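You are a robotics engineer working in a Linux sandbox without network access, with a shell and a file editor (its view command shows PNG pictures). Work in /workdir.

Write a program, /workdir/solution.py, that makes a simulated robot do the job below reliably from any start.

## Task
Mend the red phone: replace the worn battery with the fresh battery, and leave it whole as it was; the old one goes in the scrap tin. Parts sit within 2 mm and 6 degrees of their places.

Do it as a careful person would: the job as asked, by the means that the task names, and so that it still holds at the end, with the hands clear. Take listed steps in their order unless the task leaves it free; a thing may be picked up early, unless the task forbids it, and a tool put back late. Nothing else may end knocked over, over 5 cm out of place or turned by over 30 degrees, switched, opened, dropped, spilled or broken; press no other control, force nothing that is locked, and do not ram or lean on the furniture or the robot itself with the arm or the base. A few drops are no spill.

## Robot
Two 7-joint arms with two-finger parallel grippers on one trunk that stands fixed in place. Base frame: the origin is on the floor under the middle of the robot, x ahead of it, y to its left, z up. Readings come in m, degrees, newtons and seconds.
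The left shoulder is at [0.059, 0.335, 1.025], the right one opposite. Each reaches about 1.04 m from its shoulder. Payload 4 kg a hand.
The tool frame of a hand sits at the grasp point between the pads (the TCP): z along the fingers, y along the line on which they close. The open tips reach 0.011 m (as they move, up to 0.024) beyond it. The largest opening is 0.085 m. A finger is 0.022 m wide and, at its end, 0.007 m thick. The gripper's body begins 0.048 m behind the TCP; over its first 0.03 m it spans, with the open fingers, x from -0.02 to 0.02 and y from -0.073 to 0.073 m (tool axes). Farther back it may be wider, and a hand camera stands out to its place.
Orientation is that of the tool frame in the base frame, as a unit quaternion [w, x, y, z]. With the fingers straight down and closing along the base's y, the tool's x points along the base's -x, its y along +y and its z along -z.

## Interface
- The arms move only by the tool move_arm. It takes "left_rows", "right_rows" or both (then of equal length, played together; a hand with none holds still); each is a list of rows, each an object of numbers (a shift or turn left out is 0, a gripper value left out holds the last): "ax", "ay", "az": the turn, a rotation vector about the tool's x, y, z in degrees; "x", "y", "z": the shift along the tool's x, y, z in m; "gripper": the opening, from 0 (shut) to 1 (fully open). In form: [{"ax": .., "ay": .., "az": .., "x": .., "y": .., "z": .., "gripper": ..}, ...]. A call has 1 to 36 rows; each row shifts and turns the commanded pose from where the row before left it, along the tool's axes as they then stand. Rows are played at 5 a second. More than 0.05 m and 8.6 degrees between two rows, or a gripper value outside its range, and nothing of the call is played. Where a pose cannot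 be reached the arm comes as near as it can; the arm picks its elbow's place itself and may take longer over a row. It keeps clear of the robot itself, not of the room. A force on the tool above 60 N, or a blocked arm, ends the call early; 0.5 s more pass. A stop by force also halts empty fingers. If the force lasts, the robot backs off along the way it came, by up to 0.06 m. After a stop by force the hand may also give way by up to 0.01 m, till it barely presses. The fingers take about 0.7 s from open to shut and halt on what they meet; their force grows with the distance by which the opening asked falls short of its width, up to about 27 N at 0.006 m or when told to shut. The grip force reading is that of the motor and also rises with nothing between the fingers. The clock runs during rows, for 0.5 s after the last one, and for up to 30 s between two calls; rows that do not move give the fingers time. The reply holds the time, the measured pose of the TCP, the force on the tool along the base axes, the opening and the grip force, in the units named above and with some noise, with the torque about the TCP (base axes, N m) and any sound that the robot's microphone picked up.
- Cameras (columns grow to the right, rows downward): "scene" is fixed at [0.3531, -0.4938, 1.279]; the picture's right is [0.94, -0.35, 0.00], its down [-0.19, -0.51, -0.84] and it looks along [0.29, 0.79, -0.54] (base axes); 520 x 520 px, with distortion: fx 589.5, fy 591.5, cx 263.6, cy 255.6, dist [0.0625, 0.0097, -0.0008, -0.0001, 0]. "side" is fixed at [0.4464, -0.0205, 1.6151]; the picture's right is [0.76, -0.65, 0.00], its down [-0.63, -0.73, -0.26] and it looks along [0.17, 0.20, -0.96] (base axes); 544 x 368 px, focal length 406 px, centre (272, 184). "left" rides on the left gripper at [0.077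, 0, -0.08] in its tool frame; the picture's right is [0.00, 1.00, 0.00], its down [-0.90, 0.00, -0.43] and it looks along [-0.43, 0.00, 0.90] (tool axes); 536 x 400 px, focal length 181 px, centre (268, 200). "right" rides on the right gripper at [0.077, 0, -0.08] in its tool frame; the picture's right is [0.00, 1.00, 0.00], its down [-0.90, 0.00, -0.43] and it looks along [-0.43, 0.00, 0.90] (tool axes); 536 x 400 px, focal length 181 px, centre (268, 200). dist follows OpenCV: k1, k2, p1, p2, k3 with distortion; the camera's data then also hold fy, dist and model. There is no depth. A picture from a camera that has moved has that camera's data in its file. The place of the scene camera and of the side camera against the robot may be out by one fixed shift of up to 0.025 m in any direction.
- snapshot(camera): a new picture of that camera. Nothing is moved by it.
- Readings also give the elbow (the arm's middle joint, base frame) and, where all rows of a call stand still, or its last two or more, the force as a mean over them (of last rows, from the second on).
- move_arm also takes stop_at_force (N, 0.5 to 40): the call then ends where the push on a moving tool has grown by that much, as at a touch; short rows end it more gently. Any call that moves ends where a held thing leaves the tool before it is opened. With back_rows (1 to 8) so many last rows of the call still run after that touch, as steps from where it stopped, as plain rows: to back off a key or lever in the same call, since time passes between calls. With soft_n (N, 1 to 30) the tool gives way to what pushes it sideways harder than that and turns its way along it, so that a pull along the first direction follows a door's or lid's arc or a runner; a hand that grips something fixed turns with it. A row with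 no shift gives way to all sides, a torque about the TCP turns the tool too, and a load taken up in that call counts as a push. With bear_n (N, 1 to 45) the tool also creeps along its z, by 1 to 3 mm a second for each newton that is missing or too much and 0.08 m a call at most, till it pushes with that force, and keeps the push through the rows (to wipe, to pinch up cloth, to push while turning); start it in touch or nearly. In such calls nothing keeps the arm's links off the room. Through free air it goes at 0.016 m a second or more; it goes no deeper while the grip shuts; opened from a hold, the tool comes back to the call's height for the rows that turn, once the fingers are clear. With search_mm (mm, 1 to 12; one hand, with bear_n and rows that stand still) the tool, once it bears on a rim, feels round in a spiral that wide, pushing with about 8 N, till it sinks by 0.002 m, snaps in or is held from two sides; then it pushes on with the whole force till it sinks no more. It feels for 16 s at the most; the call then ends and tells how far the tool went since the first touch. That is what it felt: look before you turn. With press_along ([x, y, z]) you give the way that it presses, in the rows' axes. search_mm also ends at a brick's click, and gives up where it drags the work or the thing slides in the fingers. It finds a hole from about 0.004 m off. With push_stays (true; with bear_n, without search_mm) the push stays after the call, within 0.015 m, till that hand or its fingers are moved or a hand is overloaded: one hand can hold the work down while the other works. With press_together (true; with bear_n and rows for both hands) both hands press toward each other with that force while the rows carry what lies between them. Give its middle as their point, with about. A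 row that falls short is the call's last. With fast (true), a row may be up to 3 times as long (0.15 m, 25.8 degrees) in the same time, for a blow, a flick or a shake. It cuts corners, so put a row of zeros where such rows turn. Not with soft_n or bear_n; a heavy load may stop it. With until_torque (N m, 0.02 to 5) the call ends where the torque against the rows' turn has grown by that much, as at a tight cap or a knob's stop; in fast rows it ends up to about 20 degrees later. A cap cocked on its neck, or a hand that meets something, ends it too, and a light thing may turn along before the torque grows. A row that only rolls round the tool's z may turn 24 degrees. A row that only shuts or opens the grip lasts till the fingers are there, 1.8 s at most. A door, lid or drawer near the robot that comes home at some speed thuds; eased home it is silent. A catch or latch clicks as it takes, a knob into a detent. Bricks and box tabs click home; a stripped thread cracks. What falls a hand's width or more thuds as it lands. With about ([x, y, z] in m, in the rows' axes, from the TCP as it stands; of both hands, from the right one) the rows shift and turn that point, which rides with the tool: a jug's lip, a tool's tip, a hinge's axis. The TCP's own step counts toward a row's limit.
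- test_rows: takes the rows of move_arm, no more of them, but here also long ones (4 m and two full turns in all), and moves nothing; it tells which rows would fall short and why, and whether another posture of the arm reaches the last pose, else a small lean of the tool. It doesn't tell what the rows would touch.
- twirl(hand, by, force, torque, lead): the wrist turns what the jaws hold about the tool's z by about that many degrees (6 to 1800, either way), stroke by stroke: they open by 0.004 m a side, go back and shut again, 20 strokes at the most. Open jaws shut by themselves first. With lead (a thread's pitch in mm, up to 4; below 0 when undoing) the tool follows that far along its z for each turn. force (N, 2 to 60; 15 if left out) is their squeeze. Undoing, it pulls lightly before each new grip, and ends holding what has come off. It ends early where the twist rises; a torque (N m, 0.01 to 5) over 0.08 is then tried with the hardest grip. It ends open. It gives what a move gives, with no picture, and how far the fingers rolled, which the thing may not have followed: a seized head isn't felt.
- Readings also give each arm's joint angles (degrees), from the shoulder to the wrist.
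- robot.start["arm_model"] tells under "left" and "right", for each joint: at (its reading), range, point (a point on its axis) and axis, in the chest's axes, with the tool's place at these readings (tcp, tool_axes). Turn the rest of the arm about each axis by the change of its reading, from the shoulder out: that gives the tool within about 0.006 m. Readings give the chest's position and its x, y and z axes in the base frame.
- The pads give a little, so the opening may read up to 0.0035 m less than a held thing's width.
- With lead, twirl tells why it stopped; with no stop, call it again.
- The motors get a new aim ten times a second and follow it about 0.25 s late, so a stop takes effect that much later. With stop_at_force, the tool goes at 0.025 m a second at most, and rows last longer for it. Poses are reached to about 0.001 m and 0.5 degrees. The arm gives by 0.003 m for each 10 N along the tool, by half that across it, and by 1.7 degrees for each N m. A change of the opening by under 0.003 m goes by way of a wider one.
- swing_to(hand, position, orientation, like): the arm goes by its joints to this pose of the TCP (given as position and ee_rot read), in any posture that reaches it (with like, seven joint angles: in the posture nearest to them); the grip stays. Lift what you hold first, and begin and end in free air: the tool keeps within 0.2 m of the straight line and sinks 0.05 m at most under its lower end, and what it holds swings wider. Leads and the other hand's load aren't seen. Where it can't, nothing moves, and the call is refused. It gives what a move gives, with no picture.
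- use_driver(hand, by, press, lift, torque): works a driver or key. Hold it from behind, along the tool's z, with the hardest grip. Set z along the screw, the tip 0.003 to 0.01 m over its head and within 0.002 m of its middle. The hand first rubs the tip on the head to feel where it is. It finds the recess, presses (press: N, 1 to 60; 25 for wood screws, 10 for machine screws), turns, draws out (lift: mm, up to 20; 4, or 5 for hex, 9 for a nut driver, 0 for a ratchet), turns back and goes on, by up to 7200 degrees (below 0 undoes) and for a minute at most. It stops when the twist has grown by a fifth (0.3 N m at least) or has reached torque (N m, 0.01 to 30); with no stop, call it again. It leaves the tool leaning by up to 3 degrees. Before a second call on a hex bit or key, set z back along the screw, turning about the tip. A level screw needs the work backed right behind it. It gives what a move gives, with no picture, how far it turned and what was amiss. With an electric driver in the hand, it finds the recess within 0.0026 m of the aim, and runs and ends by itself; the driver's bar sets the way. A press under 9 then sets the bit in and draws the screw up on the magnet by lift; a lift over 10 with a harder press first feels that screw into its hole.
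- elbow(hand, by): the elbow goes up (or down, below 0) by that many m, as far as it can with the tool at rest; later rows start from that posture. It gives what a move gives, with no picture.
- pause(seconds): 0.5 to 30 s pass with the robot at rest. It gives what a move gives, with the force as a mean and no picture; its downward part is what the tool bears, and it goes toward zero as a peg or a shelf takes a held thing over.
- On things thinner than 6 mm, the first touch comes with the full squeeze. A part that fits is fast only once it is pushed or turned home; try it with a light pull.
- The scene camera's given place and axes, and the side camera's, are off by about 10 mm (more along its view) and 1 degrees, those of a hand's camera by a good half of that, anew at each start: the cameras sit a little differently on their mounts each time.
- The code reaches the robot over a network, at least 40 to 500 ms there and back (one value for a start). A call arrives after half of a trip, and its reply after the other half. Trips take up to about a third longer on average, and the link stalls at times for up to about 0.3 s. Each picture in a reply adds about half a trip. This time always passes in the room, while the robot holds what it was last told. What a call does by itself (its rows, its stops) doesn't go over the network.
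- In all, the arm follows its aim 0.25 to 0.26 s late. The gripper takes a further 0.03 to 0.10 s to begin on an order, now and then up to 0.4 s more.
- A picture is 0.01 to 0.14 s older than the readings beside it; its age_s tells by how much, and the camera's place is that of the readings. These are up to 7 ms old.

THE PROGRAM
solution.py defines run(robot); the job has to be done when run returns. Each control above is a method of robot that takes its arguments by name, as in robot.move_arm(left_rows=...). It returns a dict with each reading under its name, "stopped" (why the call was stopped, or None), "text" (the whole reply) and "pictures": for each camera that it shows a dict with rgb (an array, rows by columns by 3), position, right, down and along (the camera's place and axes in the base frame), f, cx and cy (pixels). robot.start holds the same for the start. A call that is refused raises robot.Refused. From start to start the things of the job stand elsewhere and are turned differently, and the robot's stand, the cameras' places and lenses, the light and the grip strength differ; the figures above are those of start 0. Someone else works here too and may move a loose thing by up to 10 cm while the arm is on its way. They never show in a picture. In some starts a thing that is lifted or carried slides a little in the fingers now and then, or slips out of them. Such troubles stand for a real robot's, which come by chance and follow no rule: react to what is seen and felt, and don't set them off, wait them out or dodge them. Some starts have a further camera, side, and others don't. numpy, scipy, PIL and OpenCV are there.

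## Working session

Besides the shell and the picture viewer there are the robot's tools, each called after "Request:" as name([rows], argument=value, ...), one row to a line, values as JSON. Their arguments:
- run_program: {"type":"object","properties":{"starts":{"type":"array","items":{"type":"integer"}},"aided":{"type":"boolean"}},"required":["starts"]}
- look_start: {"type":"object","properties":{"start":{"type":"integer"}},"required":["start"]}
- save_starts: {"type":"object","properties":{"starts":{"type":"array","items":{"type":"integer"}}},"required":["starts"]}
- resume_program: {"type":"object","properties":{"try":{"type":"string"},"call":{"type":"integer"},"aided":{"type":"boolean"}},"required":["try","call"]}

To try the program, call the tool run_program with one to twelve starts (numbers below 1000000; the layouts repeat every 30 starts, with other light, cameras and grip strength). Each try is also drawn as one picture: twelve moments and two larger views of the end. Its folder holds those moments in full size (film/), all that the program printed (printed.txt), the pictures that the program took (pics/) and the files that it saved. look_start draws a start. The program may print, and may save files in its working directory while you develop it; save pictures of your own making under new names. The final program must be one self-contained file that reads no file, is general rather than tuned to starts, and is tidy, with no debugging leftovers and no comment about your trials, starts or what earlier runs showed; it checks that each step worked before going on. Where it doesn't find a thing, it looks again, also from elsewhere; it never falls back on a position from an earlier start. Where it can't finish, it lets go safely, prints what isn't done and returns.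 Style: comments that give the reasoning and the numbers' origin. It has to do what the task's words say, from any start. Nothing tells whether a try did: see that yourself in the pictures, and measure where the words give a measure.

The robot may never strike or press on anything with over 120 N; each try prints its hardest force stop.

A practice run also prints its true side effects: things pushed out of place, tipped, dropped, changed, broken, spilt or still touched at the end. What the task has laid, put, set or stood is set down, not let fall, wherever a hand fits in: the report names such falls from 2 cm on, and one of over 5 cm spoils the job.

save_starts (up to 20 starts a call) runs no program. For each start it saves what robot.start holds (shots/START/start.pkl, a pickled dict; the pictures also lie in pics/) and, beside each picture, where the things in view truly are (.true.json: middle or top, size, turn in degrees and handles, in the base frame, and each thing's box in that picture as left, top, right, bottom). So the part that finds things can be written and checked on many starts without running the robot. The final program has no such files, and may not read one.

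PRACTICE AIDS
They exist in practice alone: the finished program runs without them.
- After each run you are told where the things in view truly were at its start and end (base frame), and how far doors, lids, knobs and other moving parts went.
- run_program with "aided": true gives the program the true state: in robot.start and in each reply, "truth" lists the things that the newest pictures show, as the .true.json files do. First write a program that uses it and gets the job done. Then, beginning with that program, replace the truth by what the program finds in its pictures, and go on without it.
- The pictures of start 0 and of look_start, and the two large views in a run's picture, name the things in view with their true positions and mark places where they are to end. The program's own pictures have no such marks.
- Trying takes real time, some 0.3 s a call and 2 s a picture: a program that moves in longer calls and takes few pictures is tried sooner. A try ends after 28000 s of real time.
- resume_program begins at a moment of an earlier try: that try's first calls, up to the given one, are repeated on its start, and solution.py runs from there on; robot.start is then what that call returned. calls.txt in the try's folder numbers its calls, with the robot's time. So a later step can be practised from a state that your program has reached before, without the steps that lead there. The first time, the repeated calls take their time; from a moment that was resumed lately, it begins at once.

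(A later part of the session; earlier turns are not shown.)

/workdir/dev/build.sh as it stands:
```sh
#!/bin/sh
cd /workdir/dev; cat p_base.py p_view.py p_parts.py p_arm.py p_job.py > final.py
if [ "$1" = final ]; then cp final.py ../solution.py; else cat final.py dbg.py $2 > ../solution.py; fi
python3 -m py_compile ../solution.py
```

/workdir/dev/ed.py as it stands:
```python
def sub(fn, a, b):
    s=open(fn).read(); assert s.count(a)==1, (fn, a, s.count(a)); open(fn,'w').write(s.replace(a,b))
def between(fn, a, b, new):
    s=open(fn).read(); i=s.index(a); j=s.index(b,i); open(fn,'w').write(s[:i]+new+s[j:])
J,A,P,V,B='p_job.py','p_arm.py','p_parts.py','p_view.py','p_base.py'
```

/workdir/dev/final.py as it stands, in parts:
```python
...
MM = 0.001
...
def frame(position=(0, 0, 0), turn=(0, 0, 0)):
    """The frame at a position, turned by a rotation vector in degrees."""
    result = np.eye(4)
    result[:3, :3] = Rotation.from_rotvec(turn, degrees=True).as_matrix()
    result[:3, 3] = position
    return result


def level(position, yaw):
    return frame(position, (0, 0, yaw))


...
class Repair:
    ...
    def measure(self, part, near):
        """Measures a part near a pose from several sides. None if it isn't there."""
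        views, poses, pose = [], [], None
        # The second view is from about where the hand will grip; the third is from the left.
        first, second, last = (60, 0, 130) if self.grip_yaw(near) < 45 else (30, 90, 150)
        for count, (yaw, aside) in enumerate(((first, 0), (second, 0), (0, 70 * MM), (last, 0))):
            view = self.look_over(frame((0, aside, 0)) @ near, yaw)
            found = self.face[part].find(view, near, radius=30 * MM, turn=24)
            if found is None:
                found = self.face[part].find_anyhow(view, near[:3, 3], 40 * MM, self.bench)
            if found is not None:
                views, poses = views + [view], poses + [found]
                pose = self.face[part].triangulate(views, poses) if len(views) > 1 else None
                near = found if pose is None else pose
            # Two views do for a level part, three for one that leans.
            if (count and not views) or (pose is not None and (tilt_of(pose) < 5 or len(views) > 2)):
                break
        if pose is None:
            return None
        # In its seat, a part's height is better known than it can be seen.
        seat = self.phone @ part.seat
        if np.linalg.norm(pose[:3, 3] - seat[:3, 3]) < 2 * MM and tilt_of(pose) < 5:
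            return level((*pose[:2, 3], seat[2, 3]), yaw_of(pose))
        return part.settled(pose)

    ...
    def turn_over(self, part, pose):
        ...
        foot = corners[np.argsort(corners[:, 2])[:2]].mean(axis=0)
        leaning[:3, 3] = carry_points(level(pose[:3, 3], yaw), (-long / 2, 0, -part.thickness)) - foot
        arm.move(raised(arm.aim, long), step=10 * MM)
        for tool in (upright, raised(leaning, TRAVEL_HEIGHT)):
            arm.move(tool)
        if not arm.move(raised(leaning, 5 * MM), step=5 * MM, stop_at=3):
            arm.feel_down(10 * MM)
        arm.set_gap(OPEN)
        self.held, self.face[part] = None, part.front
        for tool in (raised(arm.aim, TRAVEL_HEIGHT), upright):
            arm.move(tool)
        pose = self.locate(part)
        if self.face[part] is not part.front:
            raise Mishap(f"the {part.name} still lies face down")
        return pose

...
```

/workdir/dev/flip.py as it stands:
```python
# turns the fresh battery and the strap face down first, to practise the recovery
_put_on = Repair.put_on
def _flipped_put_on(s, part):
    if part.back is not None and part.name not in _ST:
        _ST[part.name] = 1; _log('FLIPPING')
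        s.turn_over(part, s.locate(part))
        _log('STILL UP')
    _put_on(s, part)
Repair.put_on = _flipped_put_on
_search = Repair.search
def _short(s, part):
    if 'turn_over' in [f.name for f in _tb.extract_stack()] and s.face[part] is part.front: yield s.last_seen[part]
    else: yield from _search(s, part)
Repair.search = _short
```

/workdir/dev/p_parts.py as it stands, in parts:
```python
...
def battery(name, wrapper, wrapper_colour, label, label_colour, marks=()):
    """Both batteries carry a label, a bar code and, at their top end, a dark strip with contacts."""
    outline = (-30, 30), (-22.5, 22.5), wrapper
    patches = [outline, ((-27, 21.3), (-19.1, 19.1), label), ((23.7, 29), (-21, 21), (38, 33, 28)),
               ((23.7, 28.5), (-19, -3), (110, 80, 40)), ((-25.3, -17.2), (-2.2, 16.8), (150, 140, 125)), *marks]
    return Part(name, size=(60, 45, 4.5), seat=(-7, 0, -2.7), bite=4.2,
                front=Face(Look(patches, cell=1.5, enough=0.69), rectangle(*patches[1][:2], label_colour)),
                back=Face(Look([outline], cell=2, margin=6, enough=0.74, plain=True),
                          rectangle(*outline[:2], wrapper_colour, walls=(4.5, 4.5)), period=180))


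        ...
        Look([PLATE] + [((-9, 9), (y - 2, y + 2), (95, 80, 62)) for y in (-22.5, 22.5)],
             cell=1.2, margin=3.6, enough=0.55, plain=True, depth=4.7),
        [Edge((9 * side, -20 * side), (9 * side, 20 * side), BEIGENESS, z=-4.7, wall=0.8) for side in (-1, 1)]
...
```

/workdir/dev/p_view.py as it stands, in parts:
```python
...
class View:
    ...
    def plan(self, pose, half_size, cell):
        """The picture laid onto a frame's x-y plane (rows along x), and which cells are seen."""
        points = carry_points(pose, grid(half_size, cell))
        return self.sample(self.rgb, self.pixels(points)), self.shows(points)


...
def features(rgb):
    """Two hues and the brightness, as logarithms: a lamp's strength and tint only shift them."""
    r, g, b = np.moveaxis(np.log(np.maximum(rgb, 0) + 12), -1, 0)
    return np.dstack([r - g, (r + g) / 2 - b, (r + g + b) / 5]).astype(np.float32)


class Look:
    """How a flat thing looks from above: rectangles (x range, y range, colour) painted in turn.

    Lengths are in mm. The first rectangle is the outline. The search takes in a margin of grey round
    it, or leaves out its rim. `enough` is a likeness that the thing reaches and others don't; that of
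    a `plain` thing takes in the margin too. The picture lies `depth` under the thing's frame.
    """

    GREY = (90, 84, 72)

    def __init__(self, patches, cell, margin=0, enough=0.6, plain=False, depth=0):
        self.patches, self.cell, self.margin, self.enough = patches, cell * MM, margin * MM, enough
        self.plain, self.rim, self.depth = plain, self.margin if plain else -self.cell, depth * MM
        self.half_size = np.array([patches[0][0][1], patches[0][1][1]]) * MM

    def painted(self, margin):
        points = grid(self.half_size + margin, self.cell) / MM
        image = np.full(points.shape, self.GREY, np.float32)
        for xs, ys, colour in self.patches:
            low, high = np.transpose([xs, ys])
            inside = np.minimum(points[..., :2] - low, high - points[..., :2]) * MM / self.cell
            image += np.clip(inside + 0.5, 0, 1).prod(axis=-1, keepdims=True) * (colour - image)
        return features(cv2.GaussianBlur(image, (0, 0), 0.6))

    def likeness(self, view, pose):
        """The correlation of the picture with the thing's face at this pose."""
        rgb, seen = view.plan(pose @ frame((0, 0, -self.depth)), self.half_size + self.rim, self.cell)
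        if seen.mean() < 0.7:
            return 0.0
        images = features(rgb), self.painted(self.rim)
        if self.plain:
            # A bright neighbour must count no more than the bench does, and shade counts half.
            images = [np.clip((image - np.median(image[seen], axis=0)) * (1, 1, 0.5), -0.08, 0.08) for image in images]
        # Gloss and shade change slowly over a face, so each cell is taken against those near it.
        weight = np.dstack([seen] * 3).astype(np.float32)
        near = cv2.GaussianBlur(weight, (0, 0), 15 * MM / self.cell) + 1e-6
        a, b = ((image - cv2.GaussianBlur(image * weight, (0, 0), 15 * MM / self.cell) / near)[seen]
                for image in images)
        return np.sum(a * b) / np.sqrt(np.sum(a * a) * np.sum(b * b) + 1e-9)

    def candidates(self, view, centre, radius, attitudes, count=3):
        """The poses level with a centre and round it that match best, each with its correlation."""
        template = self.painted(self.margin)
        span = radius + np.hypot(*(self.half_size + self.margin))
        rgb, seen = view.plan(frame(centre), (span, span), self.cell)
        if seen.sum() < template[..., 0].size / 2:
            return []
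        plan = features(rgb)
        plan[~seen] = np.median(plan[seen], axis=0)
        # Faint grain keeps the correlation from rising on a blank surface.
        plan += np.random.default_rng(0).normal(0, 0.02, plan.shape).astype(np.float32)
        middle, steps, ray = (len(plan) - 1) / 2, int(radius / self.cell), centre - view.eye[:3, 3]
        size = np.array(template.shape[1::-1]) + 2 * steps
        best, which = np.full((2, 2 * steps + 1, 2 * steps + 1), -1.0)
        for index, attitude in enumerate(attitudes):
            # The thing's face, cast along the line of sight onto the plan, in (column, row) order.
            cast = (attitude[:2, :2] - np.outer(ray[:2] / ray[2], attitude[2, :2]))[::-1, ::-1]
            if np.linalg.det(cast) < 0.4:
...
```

```bash
cd /workdir/dev && python3 - <<'EOF'
from ed import *
between(V,'        images = features(rgb), self.painted(self.rim)','        # Gloss and shade change','')
sub(V,'''                for image in images)''','''                for image in (self.contrast(rgb, seen), self.painted(self.rim)))''')
sub(V,'''    def painted(self, margin):''','''    def contrast(self, rgb, seen):
        """A picture's features, from their median. What isn't seen counts as that."""
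        image = features(rgb)
        image = (image - np.median(image[seen], axis=0)) * seen[..., None]
        # Round a plain thing, a bright neighbour must count no more than the bench, and shade less.
        return np.clip(image * np.float32([1, 1, 0.5]), -0.08, 0.08) if self.plain else image

    def painted(self, margin):''')
sub(V,'return features(cv2.GaussianBlur(image, (0, 0), 0.6))','return self.contrast(cv2.GaussianBlur(image, (0, 0), 0.6), np.ones(image.shape[:2], bool))')
sub(V,'''        plan = features(rgb)
        plan[~seen] = np.median(plan[seen], axis=0)
''','''        plan = self.contrast(rgb, seen)
''')
sub(P,'margin=6, enough=0.74, plain=True','margin=6, enough=0.68, plain=True')
EOF
./build.sh dev flip.py; OMP_NUM_THREADS=1 timeout 570 python3 t9.py | head -45 | cut -c1-50 | paste - - 
```

```text
027_start2 batte t180 true 0.64 false 0.64 (-61.0 	027_start2 batte t180 true 0.69 false 0.58 (-48.9 
027_start2 batte t180 true 0.67 false 0.42 (-62.4 	027_start2 batte t180 true 0.67 false 0.42 (-66.7 
027_start2 batte t180 true 0.64 false 0.52 (-120.8	027_start4 batte t180 true 0.74 false 0.65 (-100.1
027_start4 batte t180 true 0.77 false 0.58 (-185.6	027_start4 batte t180 true 0.79 false 0.57 (-199.9
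027_start4 batte t180 true 0.83 false 0.51 (-205.6	027_start4 batte t180 true 0.79 false 0.57 (-198.3
018_start18 batte t180 true 0.82 false 0.74 (-11.9	018_start18 batte t180 true 0.82 false 0.75 (-12.9
018_start18 batte t180 true 0.83 false 0.74 (-14.0	018_start18 batte t180 true 0.80 false 0.68 (-13.5
018_start18 batte t180 true 0.84 false 0.76 (-13.1	021_start21 batte t180 true 0.75 false 0.65 (9.8 7
021_start21 batte t180 true 0.73 false 0.66 (9.8 7	021_start21 batte t180 true 0.70 false 0.61 (7.1 7
021_start21 batte t180 true 0.68 false 0.66 (4.1 7	021_start21 batte t180 true 0.74 false 0.66 (8.8 7
019_start22 batte t158 true 0.70 false 0.00 	019_start22 batte t158 true 0.86 false 0.71 (-31.6
019_start22 batte t158 true 0.00 false 0.74 (-30.9	019_start22 batte t158 true 0.83 false 0.69 (-30.0
019_start22 batte t158 true 0.74 false 0.00 	021_start14 batte t146 true 0.59 false 0.39 (-48.1
021_start14 batte t146 true 0.55 false 0.39 (-51.2	021_start14 batte t146 true 0.58 false 0.73 (-34.7
021_start14 batte t146 true 0.57 false 0.00 	021_start14 batte t146 true 0.62 false 0.39 (-32.6
027_start4 fresh t180 true 0.91 false 0.00 	027_start4 fresh t180 true 0.91 false 0.53 (-47.3 
027_start4 fresh t180 true 0.91 false 0.00 	027_start4 fresh t180 true 0.91 false 0.57 (-46.9 
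027_start4 fresh t180 true 0.91 false 0.00 	022_start28 fresh t180 true 0.78 false 0.00 
022_start28 fresh t180 true 0.77 false 0.00 	022_start28 fresh t180 true 0.78 false 0.00 
022_start28 fresh t180 true 0.77 false 0.00 	022_start28 fresh t180 true 0.79 false 0.00 
022_start14 worn  t127 true 0.67 false 0.67 (-147.	022_start14 worn  t127 true 0.00 false 0.64 (-142.
022_start14 worn  t127 true 0.00 false 0.65 (-142.	022_start14 worn  t127 true 0.66 false 0.57 (-147.
022_start14 worn  t127 true 0.00 false 0.60 (-34.3	
```

```bash
cd /workdir/dev && python3 - <<'EOF'
from ed import *
between(V,'''    it, or leaves out its rim. `enough`''','    GREY =','''    it, or leaves out its rim. `enough` is a likeness that the thing reaches and others don't. The
    picture lies `depth` under the thing's frame. A plain thing is known by its outline alone: its
    likeness takes in the margin, where no difference of colour counts for more than `cap`.
    """

''')
sub(V,'enough=0.6, plain=False, depth=0):','enough=0.6, depth=0, cap=None):')
sub(V,'self.plain, self.rim, self.depth = plain, self.margin if plain else -self.cell, depth * MM','self.depth, self.cap, self.rim = depth * MM, cap, self.margin if cap else -self.cell')
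sub(V,'''        # Round a plain thing, a bright neighbour must count no more than the bench, and shade less.
        return np.clip(image * np.float32([1, 1, 0.5]), -0.08, 0.08) if self.plain else image''','''        return np.clip(image * np.float32([1, 1, 0.5]), -self.cap, self.cap) if self.cap else image''')
sub(P,'enough=0.68, plain=True)','enough=0.72, cap=0.5)')
sub(P,'enough=0.55, plain=True, depth=4.7)','enough=0.55, depth=4.7, cap=0.08)')
sub(J,'''        self.held, self.face[part] = None, part.front
''','''        self.held, self.face[part], self.last_seen[part] = None, part.front, level(pose[:3, 3], yaw + crosswise)
''')
sub(J,'''        if pose is None:
            return None
        # In its seat''','''        if pose is None or pose[2, 3] < self.bench + part.thickness - 3 * MM:
            return None
        # In its seat''')
EOF
./build.sh dev flip.py; OMP_NUM_THREADS=1 timeout 570 python3 t9.py | tail -31 | cut -c1-50 | paste - - 
```

```text
027_start4 fresh t180 true 0.98 false 0.57 (-118.9	027_start4 fresh t180 true 0.98 false 0.68 (-46.5 
027_start4 fresh t180 true 0.98 false 0.58 (-118.6	027_start4 fresh t180 true 0.98 false 0.69 (-47.0 
027_start4 fresh t180 true 0.98 false 0.57 (-118.5	022_start28 fresh t180 true 0.93 false 0.00 
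022_start28 fresh t180 true 0.94 false 0.71 (-64.0	022_start28 fresh t180 true 0.92 false 0.00 
022_start28 fresh t180 true 0.95 false 0.00 	022_start28 fresh t180 true 0.96 false 0.00 
022_start14 worn  t127 true 0.77 false 0.63 (-146.	022_start14 worn  t127 true 0.00 false 0.64 (-142.
022_start14 worn  t127 true 0.00 false 0.66 (-142.	022_start14 worn  t127 true 0.82 false 0.67 (-4.3 
022_start14 worn  t127 true 0.00 false 0.34 (-13.7	027_start2 fresh t0 true 0.45 false 0.47 (-163.2 -
027_start2 fresh t0 true 0.48 false 0.74 (-97.9 -1	027_start2 worn  t0 true 0.00 false 0.58 (-38.8 -1
027_start2 worn  t0 true 0.00 false 0.46 (-35.6 -1	027_start4 fresh t0 true 0.48 false 0.73 (-57.5 -9
027_start4 fresh t0 true 0.48 false 0.57 (-139.8 -	027_start4 worn  t0 true 0.00 false 0.61 (1.2 -105
027_start4 worn  t0 true 0.00 false 0.69 (-114.3 6	024_start120 fresh t0 true 0.00 false 0.64 (-87.7 
024_start120 fresh t0 true 0.00 false 0.66 (-96.8 	024_start120 worn  t0 true 0.00 false 0.60 (-133.2
024_start120 worn  t0 true 0.00 false 0.65 (-62.3 	022_start3 fresh t0 true 0.00 false 0.63 (3.2 -106
022_start3 fresh t0 true 0.00 false 0.66 (-5.4 -90	022_start3 worn  t0 true 0.00 false 0.63 (43.6 -10
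022_start3 worn  t0 true 0.00 false 0.64 (-68.1 -1	
```

Request:
run_program(starts=[2,0,1,9,16,27], aided=true)

```text
start 2: the program ran to its end; ended at 1113 s after 543 calls; force stops 0; side effects: none; picture: runs/028_start2/film.png
truly, at the start (base frame, m): red phone body middle [0.678, 0.1, 0.765], turned -90.0 degrees; fresh battery middle [0.636, -0.009, 0.754], turned -83.0 degrees; red back shell middle [0.678, 0.1, 0.768], turned -90.0 degrees; tin top [0.682, 0.232, 0.744], turned -102.0 degrees; door lever middle [0.339, 0.572, 1.021], turned to -0.0 degrees (shut 0.0, open 40.0); new screen middle [0.585, -0.114, 0.753], turned -90.0 degrees; blue phone middle [0.585, -0.206, 0.756], turned -90.0 degrees; scrap tin middle [0.682, 0.232, 0.755], turned -102.0 degrees; press parts mat middle [0.662, -0.16, 0.746], turned -90.0 degrees; battery mat middle [0.636, -0.009, 0.746], turned -83.0 degrees; red phone leaflet middle [0.866, 0.255, 0.885], turned -92.0 degrees; pressure plate middle [0.739, -0.114, 0.756], turned -90.0 degrees; yellow rubber pad middle [0.739, -0.206, 0.754], turned -90.0 degrees
truly, at the end (base frame, m): red phone body middle [0.678, 0.1, 0.765], turned -90.0 degrees; fresh battery middle [0.671, 0.1, 0.766], turned -90.0 degrees; red back shell middle [0.678, 0.1, 0.768], turned -90.0 degrees; worn battery middle [0.681, 0.231, 0.746], turned -90.0 degrees; tin top [0.682, 0.232, 0.744], turned -102.0 degrees; scrap tin middle [0.682, 0.232, 0.755], turned -102.0 degrees; battery mat middle [0.636, -0.009, 0.746], turned -83.0 degrees; new screen middle [0.585, -0.114, 0.753], turned -90.0 degrees; red phone leaflet middle [0.866, 0.255, 0.885], turned -92.0 degrees; blue phone middle [0.585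, -0.206, 0.756], turned -90.0 degrees; pressure plate middle [0.739, -0.114, 0.756], turned -90.0 degrees; press parts mat middle [0.662, -0.16, 0.746], turned -90.0 degrees; yellow rubber pad middle [0.739, -0.206, 0.754], turned -90.0 degrees
truly, parts that move: door lever turns from 0 (shut) to 40 (open) degrees: -0 at the start, -0 to -0 on the way, -0 at the end
The phone is mended.

start 0: the program ran to its end; ended at 795 s after 355 calls; force stops 0; side effects: none; picture: runs/028_start0/film.png
truly, at the start (base frame, m): red phone body middle [0.678, 0.05, 0.765], turned -90.0 degrees; fresh battery middle [0.614, -0.041, 0.754], turned -96.0 degrees; red back shell middle [0.678, 0.05, 0.768], turned -90.0 degrees; tin top [0.594, 0.21, 0.744], turned -79.0 degrees; scrap tin middle [0.594, 0.21, 0.755], turned -79.0 degrees; door lever middle [0.339, 0.522, 1.021], turned to -0.0 degrees (shut 0.0, open 40.0); new screen middle [0.585, -0.164, 0.753], turned -90.0 degrees; battery mat middle [0.614, -0.041, 0.746], turned -96.0 degrees; blue phone middle [0.585, -0.256, 0.756], turned -90.0 degrees; press parts mat middle [0.662, -0.21, 0.746], turned -90.0 degrees; pressure plate middle [0.739, -0.164, 0.756], turned -90.0 degrees; red phone leaflet middle [0.866, 0.135, 0.885], turned -92.0 degrees; yellow rubber pad middle [0.739, -0.256, 0.754], turned -90.0 degrees
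truly, at the end (base frame, m): red phone body middle [0.678, 0.05, 0.765], turned -90.0 degrees; fresh battery middle [0.671, 0.05, 0.766], turned -90.0 degrees; red back shell middle [0.678, 0.05, 0.768], turned -90.0 degrees; worn battery middle [0.595, 0.209, 0.746], turned -90.0 degrees; tin top [0.594, 0.21, 0.744], turned -79.0 degrees; scrap tin middle [0.594, 0.21, 0.755], turned -79.0 degrees; battery mat middle [0.613, -0.041, 0.746], turned -95.0 degrees; red phone leaflet middle [0.866, 0.135, 0.885], turned -92.0 degrees; new screen middle [0.585, -0.164, 0.753], turned -90.0 degrees; blue phone middle [0.585, -0.256, 0.756], turned -90.0 degrees; pressure plate middle [0.739, -0.164, 0.756], turned -90.0 degrees; press parts mat middle [0.662, -0.21, 0.746], turned -90.0 degrees; yellow rubber pad middle [0.739, -0.256, 0.754], turned -90.0 degrees
truly, parts that move: door lever turns from 0 (shut) to 40 (open) degrees: -0 at the start, -0 to -0 on the way, -0 at the end
The phone is mended.

start 1: the program ran to its end; ended at 737 s after 324 calls; force stops 0; side effects: none; picture: runs/028_start1/film.png
truly, at the start (base frame, m): red phone body middle [0.678, 0.15, 0.765], turned -90.0 degrees; fresh battery middle [0.724, 0.05, 0.754], turned -88.0 degrees; red back shell middle [0.678, 0.15, 0.768], turned -90.0 degrees; tin top [0.61, 0.263, 0.744], turned -77.0 degrees; blue phone middle [0.585, -0.156, 0.756], turned -90.0 degrees; new screen middle [0.585, -0.064, 0.753], turned -90.0 degrees; scrap tin middle [0.61, 0.263, 0.755], turned -77.0 degrees; door lever middle [0.339, 0.622, 1.021], turned to -0.0 degrees (shut 0.0, open 40.0); press parts mat middle [0.662, -0.11, 0.746], turned -90.0 degrees; yellow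 rubber pad middle [0.739, -0.156, 0.754], turned -90.0 degrees; pressure plate middle [0.739, -0.064, 0.756], turned -90.0 degrees; red phone leaflet middle [0.878, 0.317, 0.885], turned -91.0 degrees; battery mat middle [0.724, 0.05, 0.746], turned -88.0 degrees; screen press leaflet middle [0.882, -0.295, 0.885], turned -90.0 degrees
truly, at the end (base frame, m): red phone body middle [0.678, 0.15, 0.765], turned -90.0 degrees; fresh battery middle [0.671, 0.15, 0.766], turned -90.0 degrees; red back shell middle [0.678, 0.15, 0.768], turned -90.0 degrees; worn battery middle [0.609, 0.274, 0.746], turned -95.0 degrees; tin top [0.61, 0.263, 0.744], turned -77.0 degrees; scrap tin middle [0.61, 0.263, 0.755], turned -77.0 degrees; battery mat middle [0.724, 0.05, 0.746], turned -88.0 degrees; new screen middle [0.585, -0.064, 0.753], turned -90.0 degrees; red phone leaflet middle [0.878, 0.317, 0.885], turned -91.0 degrees; pressure plate middle [0.739, -0.064, 0.756], turned -90.0 degrees; press parts mat middle [0.662, -0.11, 0.746], turned -90.0 degrees; blue phone middle [0.585, -0.156, 0.756], turned -90.0 degrees; washer mat middle [0.673, -0.473, 0.746], turned -90.0 degrees; yellow rubber pad middle [0.739, -0.156, 0.754], turned -90.0 degrees
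truly, parts that move: door lever turns from 0 (shut) to 40 (open) degrees: -0 at the start, -0 to -0 on the way, -0 at the end
The phone is mended.

start 9: the program ran to its end; ended at 944 s after 398 calls; force stops 0; side effects: none; picture: runs/028_start9/film.png
truly, at the start (base frame, m): red phone body middle [0.728, 0.15, 0.765], turned -90.0 degrees; fresh battery middle [0.691, 0.048, 0.754], turned -99.0 degrees; red back shell middle [0.728, 0.15, 0.768], turned -90.0 degrees; tin top [0.673, 0.312, 0.744], turned -64.0 degrees; door lever middle [0.389, 0.622, 1.021], turned to -0.0 degrees (shut 0.0, open 40.0); new screen middle [0.635, -0.064, 0.753], turned -90.0 degrees; scrap tin middle [0.673, 0.312, 0.755], turned -64.0 degrees; blue phone middle [0.635, -0.156, 0.756], turned -90.0 degrees
truly, at the end (base frame, m): red phone body middle [0.728, 0.15, 0.765], turned -90.0 degrees; fresh battery middle [0.721, 0.15, 0.766], turned -90.0 degrees; red back shell middle [0.728, 0.15, 0.768], turned -90.0 degrees; worn battery middle [0.672, 0.314, 0.746], turned -87.0 degrees; tin top [0.673, 0.312, 0.744], turned -64.0 degrees; scrap tin middle [0.673, 0.312, 0.755], turned -64.0 degrees; battery mat middle [0.691, 0.048, 0.746], turned -99.0 degrees; red phone leaflet middle [0.91, 0.219, 0.885], turned -89.0 degrees; new screen middle [0.635, -0.064, 0.753], turned -90.0 degrees; pressure plate middle [0.789, -0.064, 0.756], turned -90.0 degrees; press parts mat middle [0.712, -0.11, 0.746], turned -90.0 degrees; blue phone middle [0.635, -0.156, 0.756], turned -90.0 degrees; yellow rubber pad middle [0.789, -0.156, 0.754], turned -90.0 degrees
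truly, parts that move: door lever turns from 0 (shut) to 40 (open) degrees: -0 at the start, -0 to -0 on the way, -0 at the end
The phone is mended.

start 16: the program ran to its end; ended at 1205 s after 527 calls; force stops 0; side effects: none; picture: runs/028_start16/film.png
truly, at the start (base frame, m): red phone body middle [0.678, 0.1, 0.765], turned -90.0 degrees; fresh battery middle [0.626, -0.009, 0.754], turned -85.0 degrees; red back shell middle [0.678, 0.1, 0.768], turned -90.0 degrees; tin top [0.619, 0.215, 0.744], turned -73.0 degrees; new screen middle [0.585, -0.114, 0.753], turned -90.0 degrees; blue phone middle [0.585, -0.206, 0.756], turned -90.0 degrees; door lever middle [0.339, 0.572, 1.021], turned to -0.0 degrees (shut 0.0, open 40.0); press parts mat middle [0.662, -0.16, 0.746], turned -90.0 degrees; battery mat middle [0.626, -0.009, 0.746], turned -85.0 degrees; scrap tin middle [0.619, 0.215, 0.755], turned -73.0 degrees; pressure plate middle [0.739, -0.114, 0.756], turned -90.0 degrees; yellow rubber pad middle [0.739, -0.206, 0.754], turned -90.0 degrees; red phone leaflet middle [0.861, 0.199, 0.885], turned -93.0 degrees; screen press leaflet middle [0.882, -0.345, 0.885], turned -90.0 degrees
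truly, at the end (base frame, m): red phone body middle [0.678, 0.1, 0.765], turned -90.0 degrees; fresh battery middle [0.671, 0.1, 0.766], turned -90.0 degrees; red back shell middle [0.678, 0.1, 0.768], turned -90.0 degrees; worn battery middle [0.618, 0.215, 0.746], turned -90.0 degrees; tin top [0.619, 0.215, 0.744], turned -73.0 degrees; scrap tin middle [0.619, 0.215, 0.755], turned -73.0 degrees; battery mat middle [0.626, -0.009, 0.746], turned -85.0 degrees; red phone leaflet middle [0.861, 0.199, 0.885], turned -93.0 degrees; new screen middle [0.585, -0.114, 0.753], turned -90.0 degrees; blue phone middle [0.585, -0.206, 0.756], turned -90.0 degrees; pressure plate middle [0.739, -0.114, 0.756], turned -90.0 degrees; press parts mat middle [0.662, -0.16, 0.746], turned -90.0 degrees; yellow rubber pad middle [0.739, -0.206, 0.754], turned -90.0 degrees
truly, parts that move: door lever turns from 0 (shut) to 40 (open) degrees: -0 at the start, -0 to -0 on the way, -0 at the end
The phone is mended.

start 27: the program ran to its end; ended at 1184 s after 569 calls; force stops 0; side effects: none; picture: runs/028_start27/film.png
truly, at the start (base frame, m): red phone body middle [0.728, 0.15, 0.765], turned -90.0 degrees; fresh battery middle [0.654, 0.053, 0.754], turned -91.0 degrees; red back shell middle [0.728, 0.15, 0.768], turned -90.0 degrees; tin top [0.656, 0.313, 0.744], turned -81.0 degrees; blue phone middle [0.635, -0.156, 0.756], turned -90.0 degrees; new screen middle [0.635, -0.064, 0.753], turned -90.0 degrees; press parts mat middle [0.712, -0.11, 0.746], turned -90.0 degrees; battery mat middle [0.654, 0.053, 0.746], turned -91.0 degrees; scrap tin middle [0.656, 0.313, 0.755], turned -81.0 degrees; yellow rubber pad middle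 [0.789, -0.156, 0.754], turned -90.0 degrees; pressure plate middle [0.789, -0.064, 0.756], turned -90.0 degrees
truly, at the end (base frame, m): red phone body middle [0.728, 0.15, 0.765], turned -90.0 degrees; fresh battery middle [0.721, 0.15, 0.766], turned -90.0 degrees; red back shell middle [0.728, 0.15, 0.768], turned -90.0 degrees; worn battery middle [0.656, 0.314, 0.746], turned -87.0 degrees; tin top [0.656, 0.313, 0.744], turned -81.0 degrees; scrap tin middle [0.656, 0.313, 0.755], turned -81.0 degrees; battery mat middle [0.654, 0.053, 0.746], turned -91.0 degrees; red phone leaflet middle [0.913, 0.286, 0.885], turned -88.0 degrees; new screen middle [0.635, -0.064, 0.753], turned -90.0 degrees; pressure plate middle [0.789, -0.064, 0.756], turned -90.0 degrees; press parts mat middle [0.712, -0.11, 0.746], turned -90.0 degrees; blue phone middle [0.635, -0.156, 0.756], turned -90.0 degrees; yellow rubber pad middle [0.789, -0.156, 0.754], turned -90.0 degrees
The phone is mended.
```

```bash
cd /workdir; ls; ls dev; wc -l dev/p_*.py; cat dev/build.sh; cat dev/ev.sh; ls runs | tail -30
```

```text
__pycache__
dev
pics
runs
shots
solution.py
start0
bak1
bak2
build.sh
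common.py
crop.py
data.py
dbg.py
drop.py
e1.py
e2.py
e3.py
e4.py
e5.py
e6.py
e7.py
e8.py
ed.py
ev.sh
exp_lean.py
final.py
flip.py
lib.py
mkset.py
mont.py
p_arm.py
p_base.py
p_job.py
p_parts.py
p_view.py
s1.py
s2.py
s3.py
t1.py
t2.py
t3.py
t4.py
t5.py
t6.py
t7.py
t8.py
t9.py
t_any.py
t_cal.py
t_fine.py
t_lik.py
tilted.pkl
tilted2.pkl
vis0.py
  132 dev/p_arm.py
   88 dev/p_base.py
  514 dev/p_job.py
  181 dev/p_parts.py
  301 dev/p_view.py
 1216 total
#!/bin/sh
cd /workdir/dev; cat p_base.py p_view.py p_parts.py p_arm.py p_job.py > final.py
if [ "$1" = final ]; then cp final.py ../solution.py; else cat final.py dbg.py $2 > ../solution.py; fi
python3 -m py_compile ../solution.py
#!/bin/sh
for f in /workdir/runs/$1_start*/log.txt; do echo "=== $f" | sed 's/.*_start/== /; s/.log.txt//'; grep -E "DROP|PRINT|left the tool|leant|reach, " $f | grep -v "slipped from" | sed -E 's/^ *[0-9.]+ //; s/PRINT (To [a-z ]*: )?//; s/ +move_arm ..stopped in row ([0-9]+).*left the tool.*.\] \[(0[^]]*)\] \[.*/ NATURAL row \1 at \2/' | cut -c1-130; done
021_start27
022_start0
022_start1
022_start14
022_start2
022_start21
022_start24
022_start28
022_start3
023_start120
023_start121
023_start122
023_start123
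023_start124
023_start125
023_start126
023_start127
023_start128
023_start129
024_start120
025_start3
026_start3
027_start2
027_start4
028_start0
028_start1
028_start16
028_start2
028_start27
028_start9
```

```bash
cd /workdir/dev; cat p_base.py p_view.py
```

```text
"""Mends the red phone: swaps its worn battery for the fresh one.

The leaflet's order is kept: back shell off, strap off, worn battery out and into the scrap tin,
fresh battery in, strap on, shell on. Parts are pulled straight up and pressed on till they click.

The left arm does all the work, led by its own camera. That camera sits some millimetres off its
stated place, more than the parts' play, so it is first measured against the closed phone.
"""
from itertools import chain

import cv2
import numpy as np
from scipy.ndimage import gaussian_filter1d
from scipy.optimize import least_squares
from scipy.spatial.transform import Rotation

MM = 0.001


class Stuck(Exception):
    """The job cannot go on."""


class Mishap(Exception):
    """This go at a step went wrong, and the step can be begun again."""


# -------------------------------------------------------------------------------------------------
# Frames: 4 x 4 matrices in the base frame. A part's frame lies in the middle of its top face,
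# with z up and x toward the end that belongs at the phone's top.
# -------------------------------------------------------------------------------------------------

inverse = np.linalg.inv


def frame(position=(0, 0, 0), turn=(0, 0, 0)):
    """The frame at a position, turned by a rotation vector in degrees."""
    result = np.eye(4)
    result[:3, :3] = Rotation.from_rotvec(turn, degrees=True).as_matrix()
    result[:3, 3] = position
    return result


def level(position, yaw):
    return frame(position, (0, 0, yaw))


def spin(angle):
    return frame(turn=(0, 0, angle))


def raised(pose, by):
    return frame((0, 0, by)) @ pose


def carry_points(pose, points):
    return np.asarray(points) @ pose[:3, :3].T + pose[:3, 3]


def turn_of(pose):
    return Rotation.from_matrix(pose[:3, :3]).as_rotvec(degrees=True)


def yaw_of(pose):
    """From -90 to 270 degrees, the span over which the left wrist turns without unwinding."""
    return (np.degrees(np.arctan2(-pose[0, 1], pose[1, 1])) + 90) % 360 - 90


def tilt_of(pose):
    return np.degrees(np.arccos(min(1.0, abs(pose[2, 2]))))


def roll_of(pose):
    """The slope of the y axis."""
    return np.degrees(np.arcsin(min(1.0, abs(pose[2, 1]))))


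def levelled(pose):
    return level(pose[:3, 3], yaw_of(pose))


def distance(a, b):
    """Between two frames, as seen from above."""
    return np.linalg.norm(a[:2, 3] - b[:2, 3])


def wrapped(angle, period=360):
    return (angle + period / 2) % period - period / 2


# -------------------------------------------------------------------------------------------------
# Seeing
# -------------------------------------------------------------------------------------------------

def tip_reach(gap):
    """How far the tips stand beyond the TCP: they swing on 57.5 mm links, 11 mm open, 24 mm shut."""
    return 11 * MM - 44 * MM + np.sqrt((57.5 * MM) ** 2 - (37 * MM - (85 * MM - gap) / 2) ** 2)


class Camera:
    """Where the hand camera sits on the tool: as stated at first, later as measured."""

    def __init__(self, picture, tool):
        pose = frame(picture["position"])
        axes = np.array([picture["right"], picture["down"], picture["along"]]).T
        pose[:3, :3] = Rotation.from_matrix(axes).as_matrix()
        self.stated = self.mount = inverse(tool) @ pose


class View:
    """One picture of the hand camera, with the tool's pose and the opening at that moment."""

    def __init__(self, camera, picture, tool, gap):
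        self.camera, self.tool, self.gap = camera, tool, gap
        self.rgb = np.asarray(picture["rgb"], np.float32)
        self.focal, self.centre = picture["f"], np.array([picture["cx"], picture["cy"]]) - 0.5

    @property
    def eye(self):
        return self.tool @ self.camera.mount

    def pixels(self, points):
        seen = carry_points(inverse(self.eye), points)
        return self.focal * seen[..., :2] / np.maximum(seen[..., 2:], 1e-3) + self.centre

    def shows(self, points):
        """Which points lie within the picture and not behind the gripper."""
        at = self.pixels(points)
        free = np.all((at > 3) & (at < np.array(self.rgb.shape[1::-1]) - 4), axis=-1)
        eye, tips = self.camera.mount[:3, 3], tip_reach(self.gap)
        ray = carry_points(inverse(self.tool), points) - eye
        # Follow each ray through the slabs that the fingers (22 mm wide) and the body (40 mm) fill.
        for x in np.array([20, 11, 4, -4, -11]) * MM:
            share = (x - eye[0]) / np.minimum(ray[..., 0], -1e-9)
            y, z = np.abs(eye[1] + share * ray[..., 1]) - self.gap / 2, eye[2] + share * ray[..., 2]
            finger = (y > 1 * MM) & (y < 22 * MM) & (z < tips + 2 * MM) & (abs(x) < 12 * MM)
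            linkage = (y > -6 * MM) & (y < 80 * MM - self.gap / 2) & (z < tips - 30 * MM)
            free &= ~((share < 1) & (finger | linkage | (z < -42 * MM)))
        return free

    @staticmethod
    def sample(image, at):
        at = np.asarray(at, np.float32)
        return cv2.remap(image, at[..., 0], at[..., 1], cv2.INTER_CUBIC, borderMode=cv2.BORDER_REPLICATE)

    def plan(self, pose, half_size, cell):
        """The picture laid onto a frame's x-y plane (rows along x), and which cells are seen."""
        points = carry_points(pose, grid(half_size, cell))
        return self.sample(self.rgb, self.pixels(points)), self.shows(points)


def grid(half_size, cell):
    count = np.round(np.array(half_size) / cell).astype(int)
    x, y = np.meshgrid(*[np.arange(-n, n + 1) * cell for n in count], indexing="ij")
    return np.dstack([x, y, 0 * x])


def features(rgb):
    """Two hues and the brightness, as logarithms: a lamp's strength and tint only shift them."""
    r, g, b = np.moveaxis(np.log(np.maximum(rgb, 0) + 12), -1, 0)
    return np.dstack([r - g, (r + g) / 2 - b, (r + g + b) / 5]).astype(np.float32)


class Look:
    """How a flat thing looks from above: rectangles (x range, y range, colour) painted in turn.

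    Lengths are in mm. The first rectangle is the outline. The search takes in a margin of grey round
    it, or leaves out its rim. `enough` is a likeness that the thing reaches and others don't. The
    picture lies `depth` under the thing's frame. A plain thing is known by its outline alone: its
    likeness takes in the margin, where no difference of colour counts for more than `cap`.
    """

    GREY = (90, 84, 72)

    def __init__(self, patches, cell, margin=0, enough=0.6, depth=0, cap=None):
        self.patches, self.cell, self.margin, self.enough = patches, cell * MM, margin * MM, enough
        self.depth, self.cap, self.rim = depth * MM, cap, self.margin if cap else -self.cell
        self.half_size = np.array([patches[0][0][1], patches[0][1][1]]) * MM

    def contrast(self, rgb, seen):
        """A picture's features, from their median. What isn't seen counts as that."""
        image = features(rgb)
        image = (image - np.median(image[seen], axis=0)) * seen[..., None]
        return np.clip(image * np.float32([1, 1, 0.5]), -self.cap, self.cap) if self.cap else image

    def painted(self, margin):
        points = grid(self.half_size + margin, self.cell) / MM
        image = np.full(points.shape, self.GREY, np.float32)
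        for xs, ys, colour in self.patches:
            low, high = np.transpose([xs, ys])
            inside = np.minimum(points[..., :2] - low, high - points[..., :2]) * MM / self.cell
            image += np.clip(inside + 0.5, 0, 1).prod(axis=-1, keepdims=True) * (colour - image)
        return self.contrast(cv2.GaussianBlur(image, (0, 0), 0.6), np.ones(image.shape[:2], bool))

    def likeness(self, view, pose):
        """The correlation of the picture with the thing's face at this pose."""
        rgb, seen = view.plan(pose @ frame((0, 0, -self.depth)), self.half_size + self.rim, self.cell)
        if seen.mean() < 0.7:
            return 0.0
        # Gloss and shade change slowly over a face, so each cell is taken against those near it.
        weight = np.dstack([seen] * 3).astype(np.float32)
        near = cv2.GaussianBlur(weight, (0, 0), 15 * MM / self.cell) + 1e-6
        a, b = ((image - cv2.GaussianBlur(image * weight, (0, 0), 15 * MM / self.cell) / near)[seen]
                for image in (self.contrast(rgb, seen), self.painted(self.rim)))
        return np.sum(a * b) / np.sqrt(np.sum(a * a) * np.sum(b * b) + 1e-9)

    def candidates(self, view, centre, radius, attitudes, count=3):
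        """The poses level with a centre and round it that match best, each with its correlation."""
        template = self.painted(self.margin)
        span = radius + np.hypot(*(self.half_size + self.margin))
        rgb, seen = view.plan(frame(centre), (span, span), self.cell)
        if seen.sum() < template[..., 0].size / 2:
            return []
        plan = self.contrast(rgb, seen)
        # Faint grain keeps the correlation from rising on a blank surface.
        plan += np.random.default_rng(0).normal(0, 0.02, plan.shape).astype(np.float32)
        middle, steps, ray = (len(plan) - 1) / 2, int(radius / self.cell), centre - view.eye[:3, 3]
        size = np.array(template.shape[1::-1]) + 2 * steps
        best, which = np.full((2, 2 * steps + 1, 2 * steps + 1), -1.0)
        for index, attitude in enumerate(attitudes):
            # The thing's face, cast along the line of sight onto the plan, in (column, row) order.
            cast = (attitude[:2, :2] - np.outer(ray[:2] / ray[2], attitude[2, :2]))[::-1, ::-1]
            if np.linalg.det(cast) < 0.4:
                continue
            warp = np.c_[cast, middle - cast @ (size - 1) / 2]
            upright = cv2.warpAffine(plan, warp, size.tolist(), flags=cv2.INTER_LINEAR | cv2.WARP_INVERSE_MAP)
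            score = cv2.matchTemplate(upright, template, cv2.TM_CCOEFF_NORMED)
            score = cv2.warpAffine(score, np.c_[cast, steps - cast @ (steps, steps)], score.shape)
            which[score > best] = index
            best = np.maximum(best, score)
        found = []
        for _ in range(count):
            row, column = np.unravel_index(np.argmax(best), best.shape)
            offset = np.array([row - steps, column - steps, 0]) * self.cell
            pose = frame(centre + offset) @ attitudes[int(which[row, column])] @ frame((0, 0, self.depth))
            found.append((best[row, column], pose))
            cv2.circle(best, (int(column), int(row)), int(12 * MM / self.cell), -1, -1)
        return found


class Edge:
    """A straight edge on a part, from a to b (mm), with the side higher in `colour` on its left.

    `wall` is the height of a face of the same colour under it: where that face is in view, the
    outline is the face's foot. A `line` is a thin dark stripe instead of a step.
    """

    def __init__(self, a, b, colour, z=0.0, wall=0.0, line=False):
        a, b = np.array([*a, z]) * MM, np.array([*b, z]) * MM
        length = np.linalg.norm(b - a)
        count = int(length / (1.5 * MM))
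        self.points = a + np.outer((np.arange(count) + 0.5) / count, b - a)
        self.along = (b - a) / length
        self.outward = np.cross(self.along, [0, 0, 1])
        self.colour, self.wall, self.line = np.array(colour, np.float32), wall * MM, line

    def measure(self, view, pose, reach):
        """Looks `reach` pixels to both sides of the edge.

        Gives the edge's points that were found, their pixels, the normals there, and how many
        points were looked for.
        """
        points = self.points
        if (carry_points(inverse(pose), view.eye[:3, 3]) - points[0]) @ self.outward > 0:
            points = points - [0, 0, self.wall]
        points = points[view.shows(carry_points(pose, points))]
        if not len(points):
            return points, np.zeros((0, 2)), np.zeros((0, 2)), 0
        at = view.pixels(carry_points(pose, points))
        tangent = view.pixels(carry_points(pose, points + self.along * MM)) - at
        tangent /= np.linalg.norm(tangent, axis=1, keepdims=True)
        normal = tangent[:, ::-1] * [-1, 1]
        steps = np.arange(-reach - 3, reach + 3.01, 0.25)
        across = at[:, None] + steps[:, None] * normal[:, None]
        profile = np.mean([view.sample(view.rgb, across + side * tangent[:, None])
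                           for side in (-0.8, 0, 0.8)], axis=0) @ self.colour
        if self.line:
            response = gaussian_filter1d(profile, 3, order=2, mode="nearest") * 4 ** 2
        else:
            response = -gaussian_filter1d(profile, 2.5, order=1, mode="nearest") * 4
        inner = np.flatnonzero(np.abs(steps) <= reach)
        peak = inner[np.argmax(response[:, inner], axis=1)]
        before, top, after = (response[np.arange(len(peak)), peak + k] for k in (-1, 0, 1))
        # A peak must stand above the grain (grey levels a pixel), and is refined by a parabola.
        good = (top > before) & (top >= after) & (top > max(2.5, 0.35 * np.median(top)))
        offset = steps[peak] + 0.125 * (before - after) / np.minimum(before - 2 * top + after, -1e-6)
        return points[good], (at + offset[:, None] * normal)[good], normal[good], len(points)


def rectangle(x, y, colour, walls=(0, 0)):
    """The four edges of a rectangle (mm) that is higher in `colour`, without its blurred corners."""
    (x0, x1), (y0, y1), corner = x, y, 1.5
    sides = [((x0 + corner, y0), (x1 - corner, y0)), ((x1, y0 + corner), (x1, y1 - corner)),
             ((x1 - corner, y1), (x0 + corner, y1)), ((x0, y1 - corner), (x0, y0 + corner))]
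    return [Edge(*side, colour, wall=wall) for side, wall in zip(sides, 2 * walls)]


def misfit(sightings, pose):
    """Pixels between a part's edges at this pose and where they were seen."""
    return np.concatenate([np.sum((view.pixels(carry_points(pose, points)) - at) * normal, axis=1)
                           for view, points, at, normal in sightings])


def crossing(views, points):
    """The point nearest to the lines of sight from these views through these points."""
    eyes = [view.eye[:3, 3] for view in views]
    rays = [(point - eye) / np.linalg.norm(point - eye) for point, eye in zip(points, eyes)]
    across = [np.eye(3) - np.outer(ray, ray) for ray in rays]
    return np.linalg.solve(sum(across), sum(a @ eye for a, eye in zip(across, eyes)))


def softened(error, scale):
    """Errors beyond the scale count less: they belong to other things' edges."""
    return error / (1 + (error / scale) ** 2) ** 0.375


class Face:
    """One side of a part: its look finds it and its edges measure it. It repeats after `period` degrees."""

    def __init__(self, look, edges, period=360):
        self.look, self.edges, self.period = look, edges, period

    def sight(self, views, pose, reach):
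        """All sightings of the edges near this pose, and how many points were looked for."""
        sightings, sought = [], 0
        for view in views:
            points, at, normal, counts = zip(*(edge.measure(view, pose, reach) for edge in self.edges))
            sightings.append((view, np.concatenate(points), np.concatenate(at), np.concatenate(normal)))
            sought += sum(counts)
        return sightings, sought

    def fit(self, views, guess, spread=(10, 10, 10, 5, 5, 10)):
        """The pose near a guess at which the edges fit the views, or None.

        `spread` is how far the guess may be out along and about its own axes (mm, degrees).
        """
        def moved(by):
            return guess @ frame(by[:3] * MM, by[3:])

        change = np.zeros(6)
        for reach in (6, 4, 3, 2, 1.5):
            sightings, sought = self.sight(views, moved(change), reach)
            if sum(len(points) for _, points, _, _ in sightings) < 30:
                return None
            change = least_squares(
                lambda by: np.r_[softened(misfit(sightings, moved(by)), reach / 3), by / spread],
                change, method="lm", xtol=1e-4, ftol=1e-4).x
        # Half is enough, as a background of the part's own colour hides some of its edges.
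        matched = np.sum(np.abs(misfit(sightings, moved(change))) < 0.7)
        return moved(change) if matched > sought / 2 else None

    def triangulate(self, views, poses):
        """One pose from those found in several views, or None. A single view hardly tells a tilt."""
        (x, y), first = self.look.half_size, yaw_of(poses[0])
        corners = np.array([(a, b, 0) for a in (-x, x) for b in (-y, y)])
        alike = [pose @ spin(self.period * round((first - yaw_of(pose)) / self.period)) for pose in poses]
        points = np.array([crossing(views, seen) for seen in zip(*(carry_points(pose, corners) for pose in alike))])
        turn = Rotation.align_vectors(points - points.mean(axis=0), corners)[0]
        pose = self.fit(views, frame(points.mean(axis=0), turn.as_rotvec(degrees=True)))
        if pose is None or np.mean([self.look.likeness(view, pose) for view in views]) < self.look.enough:
            return None
        return pose

    def confirm(self, view, candidates):
        """Fits the edges at each candidate. Gives the pose most like the part, or None."""
        best, most = None, self.look.enough
        for _, guess in candidates:
            pose = self.fit([view], guess)
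            likeness = 0 if pose is None else self.look.likeness(view, pose)
            if likeness > most:
                best, most = pose, likeness
        return best

    def find(self, view, near, radius, turn):
        """The part's pose within a radius and a turn of `near`, or None."""
        attitudes = [frame(turn=turn_of(near)) @ spin(angle) for angle in range(-turn, turn + 1, 6)]
        return self.confirm(view, self.look.candidates(view, near[:3, 3], radius, attitudes))

    def find_anyhow(self, view, centre, radius, bench):
        """The pose of a part that may lie on the bench, lie on other things or lean on them."""
        flat = [spin(angle) for angle in range(0, self.period, 6)]
        leaning = [spin(way) @ frame(turn=(tilt, 0, 0)) @ spin(angle)
                   for tilt in (22, 42) for way in range(0, 360, 45) for angle in range(0, self.period, 10)]
        for attitudes, heights in ((flat, (5, 18, 32)), (leaning, (18,))):
            centres = [np.array([*centre[:2], bench + height * MM]) for height in heights]
            pose = self.confirm(view, chain(*(self.look.candidates(view, at, radius, attitudes) for at in centres)))
            if pose is not None and -3 * MM < pose[2, 3] - bench < 50 * MM:
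                return pose
        return None
```

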